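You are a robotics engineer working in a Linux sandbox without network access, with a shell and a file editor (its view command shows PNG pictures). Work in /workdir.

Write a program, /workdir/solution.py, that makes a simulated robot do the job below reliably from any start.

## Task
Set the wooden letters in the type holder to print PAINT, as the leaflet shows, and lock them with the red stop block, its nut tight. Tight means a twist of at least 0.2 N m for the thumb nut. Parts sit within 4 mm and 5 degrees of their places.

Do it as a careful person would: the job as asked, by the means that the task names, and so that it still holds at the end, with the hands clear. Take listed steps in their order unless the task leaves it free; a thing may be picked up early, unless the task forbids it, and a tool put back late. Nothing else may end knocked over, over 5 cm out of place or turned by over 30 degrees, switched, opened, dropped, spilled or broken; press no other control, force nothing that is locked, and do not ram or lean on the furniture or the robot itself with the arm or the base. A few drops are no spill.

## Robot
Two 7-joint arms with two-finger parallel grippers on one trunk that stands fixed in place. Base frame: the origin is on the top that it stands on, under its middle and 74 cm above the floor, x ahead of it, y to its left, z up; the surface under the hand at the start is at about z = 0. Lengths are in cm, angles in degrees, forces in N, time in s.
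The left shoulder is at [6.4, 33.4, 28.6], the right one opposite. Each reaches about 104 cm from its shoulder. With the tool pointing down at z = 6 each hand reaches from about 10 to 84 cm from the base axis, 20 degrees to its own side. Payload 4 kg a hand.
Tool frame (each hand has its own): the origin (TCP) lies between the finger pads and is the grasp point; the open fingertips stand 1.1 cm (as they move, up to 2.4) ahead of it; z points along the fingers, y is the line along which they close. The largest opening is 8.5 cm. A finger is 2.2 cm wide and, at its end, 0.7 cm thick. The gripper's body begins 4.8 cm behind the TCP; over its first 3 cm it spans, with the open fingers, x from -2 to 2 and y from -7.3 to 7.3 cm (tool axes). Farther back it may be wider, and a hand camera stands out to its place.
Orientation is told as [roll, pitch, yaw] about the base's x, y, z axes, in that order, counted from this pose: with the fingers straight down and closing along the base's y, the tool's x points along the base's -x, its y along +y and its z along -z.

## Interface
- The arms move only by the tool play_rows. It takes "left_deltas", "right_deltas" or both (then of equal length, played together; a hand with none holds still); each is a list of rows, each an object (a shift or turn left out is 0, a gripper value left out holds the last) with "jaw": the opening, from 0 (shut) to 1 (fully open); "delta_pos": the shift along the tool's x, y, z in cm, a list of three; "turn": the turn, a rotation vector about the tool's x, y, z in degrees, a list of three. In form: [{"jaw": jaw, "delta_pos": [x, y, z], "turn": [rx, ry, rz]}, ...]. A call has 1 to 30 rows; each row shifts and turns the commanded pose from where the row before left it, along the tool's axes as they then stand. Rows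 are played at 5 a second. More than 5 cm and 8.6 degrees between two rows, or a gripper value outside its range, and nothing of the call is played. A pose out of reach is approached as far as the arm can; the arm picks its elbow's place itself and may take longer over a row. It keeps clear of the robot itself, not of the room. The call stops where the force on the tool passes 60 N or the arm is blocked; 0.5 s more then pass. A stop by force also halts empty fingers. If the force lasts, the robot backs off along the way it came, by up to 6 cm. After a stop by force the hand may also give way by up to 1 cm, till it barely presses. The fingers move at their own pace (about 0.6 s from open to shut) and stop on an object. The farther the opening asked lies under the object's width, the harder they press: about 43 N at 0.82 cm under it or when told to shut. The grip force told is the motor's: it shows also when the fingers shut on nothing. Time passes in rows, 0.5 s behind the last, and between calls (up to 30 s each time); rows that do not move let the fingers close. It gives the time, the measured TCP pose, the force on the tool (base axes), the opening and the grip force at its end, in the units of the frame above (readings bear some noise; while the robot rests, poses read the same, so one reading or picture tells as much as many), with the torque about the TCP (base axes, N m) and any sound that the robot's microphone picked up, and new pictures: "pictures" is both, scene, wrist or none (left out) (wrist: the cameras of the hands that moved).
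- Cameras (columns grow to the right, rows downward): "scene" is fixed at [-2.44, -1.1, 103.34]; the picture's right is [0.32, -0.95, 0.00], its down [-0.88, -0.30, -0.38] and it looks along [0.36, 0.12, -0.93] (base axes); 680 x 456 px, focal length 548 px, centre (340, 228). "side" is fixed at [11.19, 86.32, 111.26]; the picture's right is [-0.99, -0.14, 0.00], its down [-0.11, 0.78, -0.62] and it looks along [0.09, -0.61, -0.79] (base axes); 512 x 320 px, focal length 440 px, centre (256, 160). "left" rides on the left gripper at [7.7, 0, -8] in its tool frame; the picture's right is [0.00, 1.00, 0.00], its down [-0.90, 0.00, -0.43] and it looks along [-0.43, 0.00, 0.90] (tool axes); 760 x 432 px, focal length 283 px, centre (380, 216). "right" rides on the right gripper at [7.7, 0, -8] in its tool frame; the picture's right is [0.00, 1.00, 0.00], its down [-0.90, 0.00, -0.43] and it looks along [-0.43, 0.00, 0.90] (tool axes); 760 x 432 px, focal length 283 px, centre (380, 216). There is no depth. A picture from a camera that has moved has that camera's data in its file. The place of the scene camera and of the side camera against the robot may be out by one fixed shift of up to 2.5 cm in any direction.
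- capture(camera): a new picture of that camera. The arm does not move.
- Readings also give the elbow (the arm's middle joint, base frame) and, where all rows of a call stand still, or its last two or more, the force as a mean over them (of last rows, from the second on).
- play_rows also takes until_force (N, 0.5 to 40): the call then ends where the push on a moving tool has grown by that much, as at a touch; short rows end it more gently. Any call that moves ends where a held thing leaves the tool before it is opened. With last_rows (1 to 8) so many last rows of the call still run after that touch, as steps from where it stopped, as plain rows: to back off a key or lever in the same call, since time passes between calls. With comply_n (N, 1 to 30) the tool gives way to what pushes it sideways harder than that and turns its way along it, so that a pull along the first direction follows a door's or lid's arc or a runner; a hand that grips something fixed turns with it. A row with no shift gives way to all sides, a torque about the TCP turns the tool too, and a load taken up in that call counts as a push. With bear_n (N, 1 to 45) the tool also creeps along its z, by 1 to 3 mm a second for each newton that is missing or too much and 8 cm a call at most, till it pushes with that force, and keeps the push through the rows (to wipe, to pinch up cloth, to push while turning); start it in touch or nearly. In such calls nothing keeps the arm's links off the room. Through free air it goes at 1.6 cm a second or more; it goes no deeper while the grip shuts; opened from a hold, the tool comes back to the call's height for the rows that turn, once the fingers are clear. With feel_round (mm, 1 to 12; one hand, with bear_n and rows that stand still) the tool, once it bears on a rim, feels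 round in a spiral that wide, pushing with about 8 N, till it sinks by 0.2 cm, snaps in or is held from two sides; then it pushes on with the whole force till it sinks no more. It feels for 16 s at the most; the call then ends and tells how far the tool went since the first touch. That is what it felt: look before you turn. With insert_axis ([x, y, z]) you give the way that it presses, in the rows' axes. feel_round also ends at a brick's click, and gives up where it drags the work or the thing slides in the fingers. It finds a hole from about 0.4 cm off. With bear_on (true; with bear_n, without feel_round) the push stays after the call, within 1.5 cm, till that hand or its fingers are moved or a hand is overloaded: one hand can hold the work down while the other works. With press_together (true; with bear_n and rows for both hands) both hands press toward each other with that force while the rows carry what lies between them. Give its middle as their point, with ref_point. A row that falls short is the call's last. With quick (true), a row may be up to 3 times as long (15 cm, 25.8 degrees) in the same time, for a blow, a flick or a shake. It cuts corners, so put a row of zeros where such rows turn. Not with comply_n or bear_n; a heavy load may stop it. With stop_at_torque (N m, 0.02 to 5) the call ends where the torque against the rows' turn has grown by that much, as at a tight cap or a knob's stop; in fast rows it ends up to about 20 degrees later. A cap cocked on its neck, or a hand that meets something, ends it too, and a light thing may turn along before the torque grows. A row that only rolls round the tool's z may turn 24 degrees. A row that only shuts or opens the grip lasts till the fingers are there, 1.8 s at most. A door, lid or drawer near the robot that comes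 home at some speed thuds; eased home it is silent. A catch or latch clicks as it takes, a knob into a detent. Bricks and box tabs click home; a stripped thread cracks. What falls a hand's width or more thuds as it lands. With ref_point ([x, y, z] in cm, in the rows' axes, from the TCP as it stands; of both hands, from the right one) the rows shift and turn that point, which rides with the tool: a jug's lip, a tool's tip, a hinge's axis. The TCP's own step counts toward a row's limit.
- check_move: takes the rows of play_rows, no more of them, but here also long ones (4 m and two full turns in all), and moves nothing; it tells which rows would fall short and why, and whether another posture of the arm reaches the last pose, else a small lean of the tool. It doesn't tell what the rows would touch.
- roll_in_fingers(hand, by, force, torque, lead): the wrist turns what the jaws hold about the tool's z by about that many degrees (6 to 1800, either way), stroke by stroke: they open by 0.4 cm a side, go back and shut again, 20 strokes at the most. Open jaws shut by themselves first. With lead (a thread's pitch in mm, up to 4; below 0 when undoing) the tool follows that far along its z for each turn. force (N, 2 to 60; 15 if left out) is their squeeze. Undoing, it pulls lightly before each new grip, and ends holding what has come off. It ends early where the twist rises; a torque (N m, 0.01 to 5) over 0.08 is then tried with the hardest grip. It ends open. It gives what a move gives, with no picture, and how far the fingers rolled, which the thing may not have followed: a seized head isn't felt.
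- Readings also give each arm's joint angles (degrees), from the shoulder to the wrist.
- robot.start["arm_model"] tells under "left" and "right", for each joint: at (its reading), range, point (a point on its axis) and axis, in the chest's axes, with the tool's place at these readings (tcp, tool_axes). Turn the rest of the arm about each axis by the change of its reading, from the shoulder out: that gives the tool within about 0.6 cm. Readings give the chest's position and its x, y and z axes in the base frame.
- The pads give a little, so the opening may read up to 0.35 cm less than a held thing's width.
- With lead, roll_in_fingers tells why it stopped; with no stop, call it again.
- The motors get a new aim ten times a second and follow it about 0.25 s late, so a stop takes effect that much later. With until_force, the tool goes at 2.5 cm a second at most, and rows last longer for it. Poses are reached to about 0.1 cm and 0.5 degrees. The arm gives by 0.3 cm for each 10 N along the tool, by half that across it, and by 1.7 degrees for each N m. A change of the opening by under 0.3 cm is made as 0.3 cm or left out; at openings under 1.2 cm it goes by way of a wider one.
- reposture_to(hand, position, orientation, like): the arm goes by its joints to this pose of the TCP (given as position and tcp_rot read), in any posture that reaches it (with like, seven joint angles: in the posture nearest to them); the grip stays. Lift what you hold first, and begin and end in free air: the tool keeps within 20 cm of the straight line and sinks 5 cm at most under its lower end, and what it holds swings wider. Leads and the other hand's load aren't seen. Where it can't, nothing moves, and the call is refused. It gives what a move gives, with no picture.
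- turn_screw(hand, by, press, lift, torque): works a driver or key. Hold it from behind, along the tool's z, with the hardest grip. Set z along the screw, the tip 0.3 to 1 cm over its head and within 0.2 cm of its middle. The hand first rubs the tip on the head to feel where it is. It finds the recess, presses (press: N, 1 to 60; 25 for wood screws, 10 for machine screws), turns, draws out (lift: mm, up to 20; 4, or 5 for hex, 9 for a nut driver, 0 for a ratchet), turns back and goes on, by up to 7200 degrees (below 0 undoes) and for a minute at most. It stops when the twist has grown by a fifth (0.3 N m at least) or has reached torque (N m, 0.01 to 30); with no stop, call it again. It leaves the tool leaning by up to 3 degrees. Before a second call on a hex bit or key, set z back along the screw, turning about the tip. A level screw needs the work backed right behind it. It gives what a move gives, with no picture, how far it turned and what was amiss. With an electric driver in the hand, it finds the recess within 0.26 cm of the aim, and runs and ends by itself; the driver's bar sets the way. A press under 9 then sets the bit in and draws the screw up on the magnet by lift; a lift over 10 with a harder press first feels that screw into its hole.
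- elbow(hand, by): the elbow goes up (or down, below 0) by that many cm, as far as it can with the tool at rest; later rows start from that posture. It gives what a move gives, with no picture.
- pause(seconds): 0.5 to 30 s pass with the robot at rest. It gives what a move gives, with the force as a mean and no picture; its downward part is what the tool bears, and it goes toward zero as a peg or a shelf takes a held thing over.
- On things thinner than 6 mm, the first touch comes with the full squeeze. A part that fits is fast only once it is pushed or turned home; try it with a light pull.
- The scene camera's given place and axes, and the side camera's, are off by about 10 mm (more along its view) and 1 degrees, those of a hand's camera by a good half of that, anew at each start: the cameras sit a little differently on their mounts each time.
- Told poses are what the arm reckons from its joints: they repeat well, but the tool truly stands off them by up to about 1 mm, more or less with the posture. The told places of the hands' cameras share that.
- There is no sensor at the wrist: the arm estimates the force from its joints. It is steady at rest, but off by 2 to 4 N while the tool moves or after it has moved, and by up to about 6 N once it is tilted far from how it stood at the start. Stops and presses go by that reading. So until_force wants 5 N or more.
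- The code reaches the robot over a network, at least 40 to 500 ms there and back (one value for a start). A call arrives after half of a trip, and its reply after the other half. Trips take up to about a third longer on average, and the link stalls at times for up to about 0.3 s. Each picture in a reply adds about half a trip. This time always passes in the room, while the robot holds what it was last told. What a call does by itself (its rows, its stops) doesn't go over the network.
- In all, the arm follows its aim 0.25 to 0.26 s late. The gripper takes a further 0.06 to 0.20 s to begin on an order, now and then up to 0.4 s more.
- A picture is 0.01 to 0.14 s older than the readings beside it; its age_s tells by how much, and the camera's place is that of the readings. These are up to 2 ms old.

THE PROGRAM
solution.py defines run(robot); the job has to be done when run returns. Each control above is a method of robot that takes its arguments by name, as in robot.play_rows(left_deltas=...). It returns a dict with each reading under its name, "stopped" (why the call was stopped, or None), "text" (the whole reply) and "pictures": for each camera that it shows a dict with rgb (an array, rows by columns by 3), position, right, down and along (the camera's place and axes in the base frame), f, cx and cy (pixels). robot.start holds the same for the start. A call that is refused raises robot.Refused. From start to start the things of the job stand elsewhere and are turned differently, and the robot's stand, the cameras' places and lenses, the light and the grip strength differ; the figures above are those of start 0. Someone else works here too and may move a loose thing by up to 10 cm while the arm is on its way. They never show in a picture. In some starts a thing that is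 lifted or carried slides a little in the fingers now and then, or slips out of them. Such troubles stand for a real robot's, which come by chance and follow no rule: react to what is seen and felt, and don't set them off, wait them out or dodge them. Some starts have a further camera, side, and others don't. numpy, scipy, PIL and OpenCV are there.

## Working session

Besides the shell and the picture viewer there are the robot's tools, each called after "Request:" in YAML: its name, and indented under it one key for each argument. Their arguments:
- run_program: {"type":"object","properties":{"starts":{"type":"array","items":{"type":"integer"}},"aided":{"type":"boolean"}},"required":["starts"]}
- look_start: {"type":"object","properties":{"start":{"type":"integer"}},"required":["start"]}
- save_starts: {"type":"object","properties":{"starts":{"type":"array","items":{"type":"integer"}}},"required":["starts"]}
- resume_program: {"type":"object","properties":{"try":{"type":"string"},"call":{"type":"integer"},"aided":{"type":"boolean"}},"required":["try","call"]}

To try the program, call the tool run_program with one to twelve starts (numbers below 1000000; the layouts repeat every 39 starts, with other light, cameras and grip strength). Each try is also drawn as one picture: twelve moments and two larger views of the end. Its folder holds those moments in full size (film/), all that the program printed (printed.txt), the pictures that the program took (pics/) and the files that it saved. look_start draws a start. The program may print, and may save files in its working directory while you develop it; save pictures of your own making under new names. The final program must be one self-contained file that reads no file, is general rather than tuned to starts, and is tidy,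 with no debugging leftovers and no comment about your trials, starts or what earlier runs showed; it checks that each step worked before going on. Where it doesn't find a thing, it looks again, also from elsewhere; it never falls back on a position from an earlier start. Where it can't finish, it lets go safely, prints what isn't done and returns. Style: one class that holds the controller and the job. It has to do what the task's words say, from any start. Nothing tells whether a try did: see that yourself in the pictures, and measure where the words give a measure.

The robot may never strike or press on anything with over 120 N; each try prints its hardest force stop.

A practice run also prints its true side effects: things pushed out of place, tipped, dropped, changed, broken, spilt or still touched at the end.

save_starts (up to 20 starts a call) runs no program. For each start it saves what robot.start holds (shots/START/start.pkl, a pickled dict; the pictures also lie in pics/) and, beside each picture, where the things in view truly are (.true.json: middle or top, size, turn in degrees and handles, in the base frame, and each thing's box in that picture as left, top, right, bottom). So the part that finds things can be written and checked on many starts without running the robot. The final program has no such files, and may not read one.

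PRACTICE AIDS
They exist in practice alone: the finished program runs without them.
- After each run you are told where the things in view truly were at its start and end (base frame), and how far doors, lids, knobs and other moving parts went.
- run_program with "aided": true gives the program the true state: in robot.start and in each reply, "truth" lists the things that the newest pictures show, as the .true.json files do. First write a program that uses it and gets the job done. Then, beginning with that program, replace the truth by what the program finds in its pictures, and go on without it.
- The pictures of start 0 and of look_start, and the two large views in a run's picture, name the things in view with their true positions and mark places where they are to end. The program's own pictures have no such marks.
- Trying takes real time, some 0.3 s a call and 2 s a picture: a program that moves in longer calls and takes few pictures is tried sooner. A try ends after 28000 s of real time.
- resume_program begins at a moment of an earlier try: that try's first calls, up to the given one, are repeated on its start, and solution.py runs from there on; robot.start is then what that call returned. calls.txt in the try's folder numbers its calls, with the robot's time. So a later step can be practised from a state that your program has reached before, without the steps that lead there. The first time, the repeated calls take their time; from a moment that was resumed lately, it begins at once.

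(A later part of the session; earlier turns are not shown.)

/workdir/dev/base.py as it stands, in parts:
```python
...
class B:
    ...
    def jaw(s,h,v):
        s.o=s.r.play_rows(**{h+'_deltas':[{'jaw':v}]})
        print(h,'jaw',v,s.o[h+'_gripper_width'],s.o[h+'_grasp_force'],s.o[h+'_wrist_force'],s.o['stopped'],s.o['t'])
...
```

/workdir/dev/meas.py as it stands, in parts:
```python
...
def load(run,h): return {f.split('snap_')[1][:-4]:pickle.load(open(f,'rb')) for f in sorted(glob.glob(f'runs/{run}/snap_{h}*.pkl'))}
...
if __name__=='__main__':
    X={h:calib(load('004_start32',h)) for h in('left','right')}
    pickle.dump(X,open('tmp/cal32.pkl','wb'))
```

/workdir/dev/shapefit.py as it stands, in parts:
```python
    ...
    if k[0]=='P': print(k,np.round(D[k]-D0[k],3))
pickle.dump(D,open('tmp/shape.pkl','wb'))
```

```bash
cd /workdir; grep -v "type holder" runs/006_start0/printed.txt | uniq | sed "s/'size': \[[^]]*\], //; s/'right_joint angles.*'fingers/'fingers/; s/right_//g" | cut -c1-330 | head -30
```

```text
[0, 0, 0.1] 1 [32.61, -3.0, 4.27] [0.7, 1.7, 2.6] None
[0, 0, 0.1] 1 [32.62, -3.0, 4.27] [0.6, 1.2, 5.0] None
[0, 0, 0.1] 1 [32.61, -3.0, 4.27] [1.6, 1.1, 7.0] None
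[0, 0, -0.4] 1 [32.58, -3.03, 4.29] [0.6, 0.7, 0.0] None
right jaw 0.68 5.84 0.0 [-1.6, 0.5, 1.9] None 84.3
{'name': 'stop block', 'centre': [32.6, -3.0, 1.8], 'yaw': -104.0, 'tilt': 0, 'foot_top_z': [0.9, 2.7]}
[0, 0, -3] 2 [32.49, -3.05, 10.39] [0.6, 0.0, 1.2] None
right -> [ 44.1 -15.4   8. ] [ 0.  0. 60.] got [44.16, -15.41, 8.11] [-0.2, 0.0, 60.1] [-1.6, 0.8, 0.0] 4.24 [29.9, 32.7, 7.3, 109.8, -6.2, 37.8, -138.7] 88.3
{'name': 'thumb nut', 'centre': [44.1, -15.4, 0.7], 'yaw': -163.0, 'tilt': 0, 'foot_top_z': [0.0, 1.4]}
right -> [ 44.1 -15.4   6. ] [ 0.  0. 60.] got [44.0, -15.42, 5.95] [-0.1, 0.1, 59.6] [-0.6, 1.7, 1.9] 4.24 [29.8, 35.2, 7.1, 110.9, -7.0, 34.3, -138.4] 89.7
{'name': 'thumb nut', 'centre': [44.1, -15.4, 0.7], 'yaw': -163.0, 'tilt': 0, 'foot_top_z': [0.0, 1.4]}
right -> [ 44.1 -15.4   5. ] [ 0.  0. 60.] got [44.17, -15.46, 5.03] [-0.1, 0.1, 60.3] [1.0, -0.9, 1.4] 4.24 [29.3, 36.5, 6.8, 110.9, -7.2, 33.0, -137.6] 91.9
right -> [ 44.1  -15.4    2.85] [ 0.  0. 60.] got [44.1, -15.32, 2.84] [0.2, -0.1, 60.0] [0.7, 0.9, 1.8] 4.24 [28.8, 39.2, 6.1, 111.5, -8.2, 29.8, -136.9] 92.9
right jaw 0.22 2.52 25.1 [-0.6, 2.0, 2.5] None 95.0
[0, 0, -3] 2 [44.14, -15.36, 8.83] [0.5, 1.8, -0.9] None
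right -> [32.36 -3.87  8.  ] [ 0.   0.  76.1] got [32.35, -3.88, 7.97] [0.1, 0.0, 75.8] [-0.8, 0.9, -1.3] 2.52 [50.4, 30.5, 4.0, 114.9, -3.7, 34.7, -148.2] 98.0
right -> [32.36 -3.87  6.8 ] [ 0.   0.  76.1] got [32.37, -3.83, 6.76] [0.1, 0.0, 76.2] [0.9, 1.0, -0.9] 2.52 [50.3, 32.1, 3.8, 115.4, -3.9, 32.7, -147.7] 99.1
{'name': 'thumb nut', 'centre': [32.3, -3.9, 4.8], 'yaw': -147.0, 'tilt': 1, 'foot_top_z': [4.0, 5.5]}
[32.35800463 -3.87376921  0.        ]
[0, 0, 0.1] 15 [32.38, -3.87, 6.07] [0.2, -0.3, 2.5] stopped in row 9 (right hand): the force on the tool changed by as much as was asked; the commanded pose now lies on the row's line, as far along as the tool got
{'name': 'thumb nut', 'centre': [32.4, -3.9, 4.0], 'yaw': -147.0, 'tilt': 0, 'foot_top_z': [3.3, 4.7]}
{'stopped': None, 't': 164.0, 'position': [32.36, -3.92, 5.81], 'tcp_rot': [0.3, 0.6, 6.1], 'wrist_force': [-1.5, 0.5, 0.1], 'mean force': [-1.5, 0.52, 0.1], 'wrist_torque': [-0.07, -0.11, -0.1], 'gripper_width': 3.8, 'grasp_force': 0.0, 'fingers rolled': 790.0, 'strokes': 5, 'pictures': {}}
['chest axes: [[1.0, 0.0, 0.0], [0.0, 1.0, 0.0], [0.0, 0.0, 1.0]]', 'fingers rolled: 790.0', 'strokes: 5']
{'name': 'thumb nut', 'centre': [32.3, -3.9, 3.8], 'yaw': 142.0, 'tilt': 0, 'foot_top_z': [3.1, 4.5]}
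{'stopped': None, 't': 236.6, 'position': [32.36, -3.93, 5.55], 'tcp_rot': [0.8, 0.1, 6.0], 'wrist_force': [0.0, -0.3, -0.5], 'mean force': [0.04, -0.39, -0.5], 'wrist_torque': [-0.05, 0.26, -0.06], 'gripper_width': 3.8, 'grasp_force': 0.1, 'fingers rolled': 900.0, 'strokes': 6, 'pictures': {}}
['chest axes: [[1.0, 0.0, 0.0], [0.0, 1.0, 0.0], [0.0, 0.0, 1.0]]', 'fingers rolled: 900.0', 'strokes: 6']
{'name': 'thumb nut', 'centre': [32.3, -3.9, 3.5], 'yaw': -39.0, 'tilt': 0, 'foot_top_z': [2.8, 4.2]}
{'stopped': 'the twist at the wrist rose to the torque asked for', 't': 288.9, 'position': [32.25, -3.92, 5.46], 'tcp_rot': [-0.5, -1.0, 148.9], 'wrist_force': [0.5, 2.4, 0.3], 'mean force': [0.54, 2.68, 0.39], 'wrist_torque': [-0.36, 0.25, 0.11], 'gripper_width': 3.8, 'grasp_force': 0.1, 'fingers rolled': 450.0, 'strokes': 5, '
['fingers rolled: 450.0', 'strokes: 5', 'stopped: the twist at the wrist rose to the torque asked for']
{'name': 'thumb nut', 'centre': [32.3, -3.9, 3.4], 'yaw': -136.0, 'tilt': 0, 'foot_top_z': [2.7, 4.1]}
```

```bash
cd /workdir; cat dev/base.py - > solution.py <<'E'
def run(robot):
    b=B(robot);h='right'
    b.o=robot.pause(seconds=.5)
    a=np.radians(-103.9);ex=np.array([np.cos(a),np.sin(a),0]);c=np.array([34.46,4.62,0]);Z=np.array([0,0,1.]);RH=np.array([ex,np.cross(Z,ex),Z])
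    def tr(n):
        o2=robot.capture(camera=h)
        for t in o2['truth']:
            if t['name'] in n: print(t['name'],t['centre'],t['yaw'],t['tilt'])
    def rel(d,n=1,turn=[0,0,0],**k):
        b.o=robot.play_rows(right_deltas=[{'delta_pos':d,'turn':turn}]*n,**k);print(d,n,np.round(RH@(b.o['right_position']-c),2),b.o['right_tcp_rot'],np.round(RH@b.o['right_wrist_force'],1),(b.o['stopped'] or '')[:150],b.o['t'])
    rel([0,0,-.2])
    for i in range(6): rel([0,.05,0])
    for i in range(12): rel([0,-.05,0])
    rel([0,.3,0])
    for i in range(8): rel([-.07,0,0])
    tr(['stop block','type holder'])
    for i in range(10): rel([.1,0,0])
    tr(['stop block','type holder'])
    rel([-.44,0,0]);rel([0,0,-1.3]);
    rel([0,0,-1.7]);rel([0,.15,0]);
    rel([0,0,.1],20,until_force=6)
    rel([0,0,0],5,bear_n=8,feel_round=3);print(b.o['text'].split('\n')[-3:]);tr(['stop block','type holder'])
    b.jaw(h,.68);rel([0,0,-3]);rel([-4,0,0],3);b.jaw(h,.6)
    rel([0,0,2]);rel([0,0,.1],20,until_force=6);rel([0,0,-2]);rel([0,4,0],2);rel([0,0,.2],30,until_force=6)
E
```

```text
(no output)
```

Request:
resume_program:
  try: "005_start0"
  call: 54
  aided: true

```text
start 0: the program ran to its end; ended at 158 s after 57 calls; force stops 0; side effects: none; picture: runs/007_start0/film.png
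truly, at the start (base frame, cm): type holder middle [34.5, 4.6, 1.7], turned -104.0 degrees; letter t block middle [46.1, 42.5, 1.5], turned -28.0 degrees; letter n block middle [15.4, 38.0, 1.2], turned -170.0 degrees; letter i block middle [39.0, 23.8, 1.8], turned 49.0 degrees; letter a block middle [51.1, 33.9, 1.2], turned -105.0 degrees; letter p block middle [20.9, 19.9, 1.2], turned -178.0 degrees; stop block middle [35.2, -31.1, 1.5], turned -105.0 degrees; thumb nut middle [44.1, -15.4, 0.7], turned -163.0 degrees; poster type leaflet middle [58.9, 4.9, 13.3], turned -89.0 degrees; letter e block middle [39.4, 33.1, 1.8], turned -93.0 degrees; letter board middle [35.0, 31.5, 0.3], turned -90.0 degrees; letter l block middle [30.5, 28.9, 1.8], turned -92.0 degrees; stop block board middle [34.3, -24.7, 0.3], turned -81.0 degrees; purple painting shirt middle [37.0, 74.1, 0.6], its own corners (two of the hem, then the upper outer ends) [[20.3, 51.0, 0.8], [53.6, 51.0, 0.3], [62.1, 85.5, 0.3], [11.8, 85.5, 0.8]], the middle of its top edge [37.0, 94.4, 0.6], 100% lying open
truly, at the end (base frame, cm): type holder middle [34.4, 4.6, 1.7], turned -104.0 degrees; letter t block middle [46.1, 42.5, 1.5], turned -28.0 degrees; letter n block middle [15.4, 38.0, 1.2], turned -170.0 degrees; letter i block middle [39.0, 23.8, 1.8], turned 49.0 degrees; letter a block middle [51.1, 33.9, 1.2], turned -105.0 degrees; letter p block middle [20.9, 19.9, 1.2], turned -178.0 degrees; stop block middle [32.4, -3.4, 1.8], turned -105.0 degrees; thumb nut middle [44.1, -15.4, 0.7], turned -163.0 degrees; letter l block middle [30.5, 28.9, 1.8], turned -92.0 degrees; letter board middle [35.0, 31.5, 0.3], turned -90.0 degrees; letter e block middle [39.4, 33.1, 1.8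], turned -93.0 degrees; poster type leaflet middle [58.9, 4.9, 13.3], turned -89.0 degrees; stop block board middle [34.3, -24.7, 0.3], turned -81.0 degrees
-0.1 -0.4]  106.6
[0.1, 0, 0] 1 [ 7.79 -0.01  4.39] [-0.3, 0.1, 76.2] [ 2.3  0.3 -1.4]  107.5
[0.1, 0, 0] 1 [ 7.79 -0.01  4.4 ] [-0.3, 0.1, 76.2] [ 2.2  0.1 -1.3]  108.4
[0.1, 0, 0] 1 [ 7.8  -0.01  4.45] [-0.4, -0.1, 76.2] [-1.1  0.6 -2. ]  109.2
[0.1, 0, 0] 1 [7.85 0.05 4.43] [-0.4, -0.2, 76.2] [ 0.   0.  -0.6]  110.1
[0.1, 0, 0] 1 [8.01 0.02 4.49] [-0.4, -0.1, 76.2] [-1.4 -1.1 -1.7]  111.0
[0.1, 0, 0] 1 [ 8.16 -0.01  4.43] [-0.3, -0.1, 76.2] [-2.9  2.5  0.6]  111.9
[0.1, 0, 0] 1 [ 8.15 -0.    4.45] [-0.4, -0.1, 76.2] [-2.9  2.5  0.6]  112.7
[0.1, 0, 0] 1 [ 8.24 -0.02  4.45] [-0.4, -0.3, 76.2] [-2.9  2.2 -2. ]  113.6
type holder [34.5, 4.6, 1.7] -104.0 0
stop block [32.5, -3.4, 2.0] -104.0 1
[-0.44, 0, 0] 1 [ 7.89 -0.    4.44] [-0.3, 0.0, 76.2] [-0.8  1.  -0.5]  114.8
[0, 0, -1.3] 1 [ 7.95 -0.01  5.78] [-0.4, -0.1, 76.2] [-0.6  1.3 -1.6]  115.7
[0, 0, -1.7] 1 [7.87 0.   7.47] [-0.4, -0.1, 76.2] [-0.2  0.7 -1.5]  116.7
[0, 0.15, 0] 1 [ 7.87 -0.15  7.46] [-0.4, -0.1, 76.2] [ 0.5  0.3 -2.7]  117.7
[0, 0, 0.1] 20 [ 7.86 -0.08  5.42] [-0.5, -0.2, 76.2] [-2.2  3.7  1.6] stopped in row 20 (right hand): the force on the tool changed by as much as was asked; the commanded pose now lies on the row's line, as far along as  122.9
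[0, 0, 0] 5 [ 8.27 -0.09  4.21] [-0.2, -0.9, 75.2] [-2.   3.   5.9]  141.2
['the right tool went since the first touch: [-0.16, -0.39, -0.02]', 'chest position: [-0.01, -0.0, 28.59]', 'chest axes: [[1.0, 0.0, 0.0001], [0.0, 1.0, 0.0], [-0.0001, 0.0, 1.0]]']
type holder [34.4, 4.6, 1.7] -104.0 0
stop block [32.4, -3.4, 1.8] -105.0 0
right jaw 0.68 5.84 0.1 [0.2, 0.5, 1.1] None 142.9
[0, 0, -3] 1 [ 8.52 -0.28  6.91] [0.2, -0.7, 75.7] [-1.9  0.9 -0.3]  143.8
[-4, 0, 0] 3 [-3.54 -0.3   6.92] [0.2, -0.4, 75.7] [0.2 0.8 1.1]  145.2
right jaw 0.6 5.16 0.0 [-0.1, -1.2, 0.5] None 146.2
[0, 0, 2] 1 [-3.54 -0.26  4.93] [0.3, -0.5, 75.7] [-0.1  0.8  1.8]  147.1
[0, 0, 0.1] 20 [-3.48 -0.26  3.91] [0.2, -0.5, 75.7] [-2.1  0.2  2.6] stopped in row 15 (right hand): the force on the tool changed by as much as was asked; the commanded pose now lies on the row's line, as far along as  150.9
[0, 0, -2] 1 [-3.56 -0.25  5.88] [0.2, -0.6, 75.7] [-1.3 -0.6 -1.1]  151.8
[0, 4, 0] 2 [-3.52 -8.26  5.9 ] [0.0, -0.6, 75.7] [-1.5  1.9  0.8]  152.9
[0, 0, 0.2] 30 [-3.55 -8.27  2.09] [0.2, -0.5, 75.7] [-0.2 -0.5  2.6] stopped in row 22 (right hand): the force on the tool changed by as much as was asked; the commanded pose now lies on the row's line, as far along as  158.0
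```

```bash
cd /workdir; head -28 runs/007_start0/printed.txt | cut -c1-200
```

```text
[0, 0, -0.2] 1 [7.89 0.03 4.42] [-0.4, -0.1, 76.2] [-0.5 -0.5 -0.5]  80.6
[0, 0.05, 0] 1 [7.88 0.02 4.42] [-0.4, -0.1, 76.2] [-0.4 -0.4 -0.5]  81.5
[0, 0.05, 0] 1 [ 7.87 -0.02  4.47] [-0.5, -0.1, 76.1] [ 0.3  2.9 -1.3]  82.3
[0, 0.05, 0] 1 [ 7.86 -0.02  4.47] [-0.5, -0.1, 76.0] [ 0.3  3.2 -1.1]  83.2
[0, 0.05, 0] 1 [ 7.86 -0.02  4.47] [-0.5, -0.1, 76.0] [ 0.3  3.2 -1.2]  84.1
[0, 0.05, 0] 1 [ 7.86 -0.03  4.47] [-0.7, -0.2, 76.0] [ 0.5  5.  -0.6]  85.0
[0, 0.05, 0] 1 [ 7.86 -0.03  4.47] [-0.7, -0.2, 76.0] [ 0.4  4.9 -0.7]  85.9
[0, -0.05, 0] 1 [ 7.86 -0.03  4.47] [-0.7, -0.2, 76.0] [ 0.4  4.9 -0.6]  86.7
[0, -0.05, 0] 1 [ 7.86 -0.03  4.47] [-0.7, -0.2, 76.0] [ 0.4  4.9 -0.6]  87.6
[0, -0.05, 0] 1 [ 7.86 -0.03  4.46] [-0.5, -0.2, 76.0] [-0.2  3.3 -0.5]  88.5
[0, -0.05, 0] 1 [ 7.86 -0.03  4.46] [-0.5, -0.2, 76.0] [-0.2  3.3 -0.5]  89.4
[0, -0.05, 0] 1 [ 7.85 -0.01  4.44] [-0.4, -0.2, 76.1] [ 0.3  2.  -0.7]  90.2
[0, -0.05, 0] 1 [ 7.85 -0.01  4.42] [-0.4, -0.1, 76.1] [ 0.2  1.8 -1. ]  91.1
[0, -0.05, 0] 1 [7.92 0.05 4.44] [-0.3, -0.1, 76.2] [-1.1  0.6 -0.8]  92.2
[0, -0.05, 0] 1 [7.92 0.06 4.42] [-0.3, -0.1, 76.1] [-0.6 -0.8 -0.5]  93.1
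[0, -0.05, 0] 1 [7.9  0.07 4.45] [-0.1, -0.1, 76.1] [-0.4 -2.4 -0.9]  94.0
[0, -0.05, 0] 1 [7.9  0.07 4.45] [-0.2, -0.1, 76.1] [-0.5 -2.4 -0.8]  94.8
[0, -0.05, 0] 1 [7.9  0.08 4.44] [0.0, 0.0, 76.1] [-0.6 -4.9  1. ]  95.7
[0, -0.05, 0] 1 [7.9  0.08 4.44] [0.0, 0.0, 76.1] [-0.7 -4.8  0.9]  96.6
[0, 0.3, 0] 1 [7.89 0.06 4.48] [-0.3, -0.2, 76.1] [-0.3 -0.5 -1.7]  97.5
[-0.07, 0, 0] 1 [7.79 0.02 4.39] [-0.4, -0.1, 76.2] [-0.1 -1.2 -1.4]  98.4
[-0.07, 0, 0] 1 [7.8  0.   4.47] [-0.4, -0.1, 76.2] [ 0.2 -1.1 -1.1]  99.3
[-0.07, 0, 0] 1 [ 7.8  -0.03  4.43] [-0.3, 0.1, 76.2] [ 3.1 -0.5 -0.5]  100.1
[-0.07, 0, 0] 1 [ 7.8  -0.03  4.43] [-0.3, 0.1, 76.2] [ 3.2 -0.5  0. ]  101.0
[-0.07, 0, 0] 1 [ 7.79 -0.03  4.43] [-0.2, 0.3, 76.1] [ 5.4 -1.   0.7]  101.9
[-0.07, 0, 0] 1 [ 7.78 -0.02  4.42] [-0.3, 0.4, 76.1] [ 6.7 -0.3  1. ]  102.8
[-0.07, 0, 0] 1 [ 7.79 -0.03  4.42] [-0.3, 0.4, 76.1] [ 6.7 -0.3  1. ]  103.7
[-0.07, 0, 0] 1 [ 7.78 -0.    4.4 ] [-0.2, 0.6, 76.1] [ 8.3 -0.6  0.8]  104.5
```

```bash
cd /workdir
python3 - <<'E'
import sys;sys.path.insert(0,'dev')
from meas import *
D=pickle.load(open('tmp/shape.pkl','rb'))
s=pickle.load(open('runs/005_start0/snap_jaw1.pkl','rb'))
S=load('004_start32','right')
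a=np.radians(25.485);Rm=np.array([[0,1,0],[-np.cos(a),0,-np.sin(a)],[-np.sin(a),0,np.cos(a)]]).T;pm=np.array([7.69,0,-7.955])
ims=[]
for s,x in ((s,D['r0']),(S['right_letter_a_block_1'],D['r32'])):
    c=pm+Rm@x[:3];R=Rm@Rot.from_rotvec(x[3:]).as_matrix()
    k=4;im=((s['pic']['rgb'][250:,20:400,::-1]/255.)**.5*255).astype(np.uint8);im=cv2.resize(im,None,fx=k,fy=k,interpolation=cv2.INTER_CUBIC)
    for X in(-1.1,1.1):
        for Y in(-4.265,-4.965):
            for Z in(1.1,-2.65):
                q=(np.array([X,Y,Z])-c)@R;u=(q[:2]/q[2]*283+[380,216]-[20,250])*k;cv2.circle(im,tuple(u.astype(int)),3,(0,255,0),-1)
    for u in range(20,400,20): cv2.putText(im,str(u),((u-20)*k,12),0,.4,(255,0,0));cv2.line(im,((u-20)*k,0),((u-20)*k,20),(255,0,0))
    ims.append(im)
cv2.imwrite('tmp/a.png',np.vstack(ims))
E
```

```text
(no output)
```

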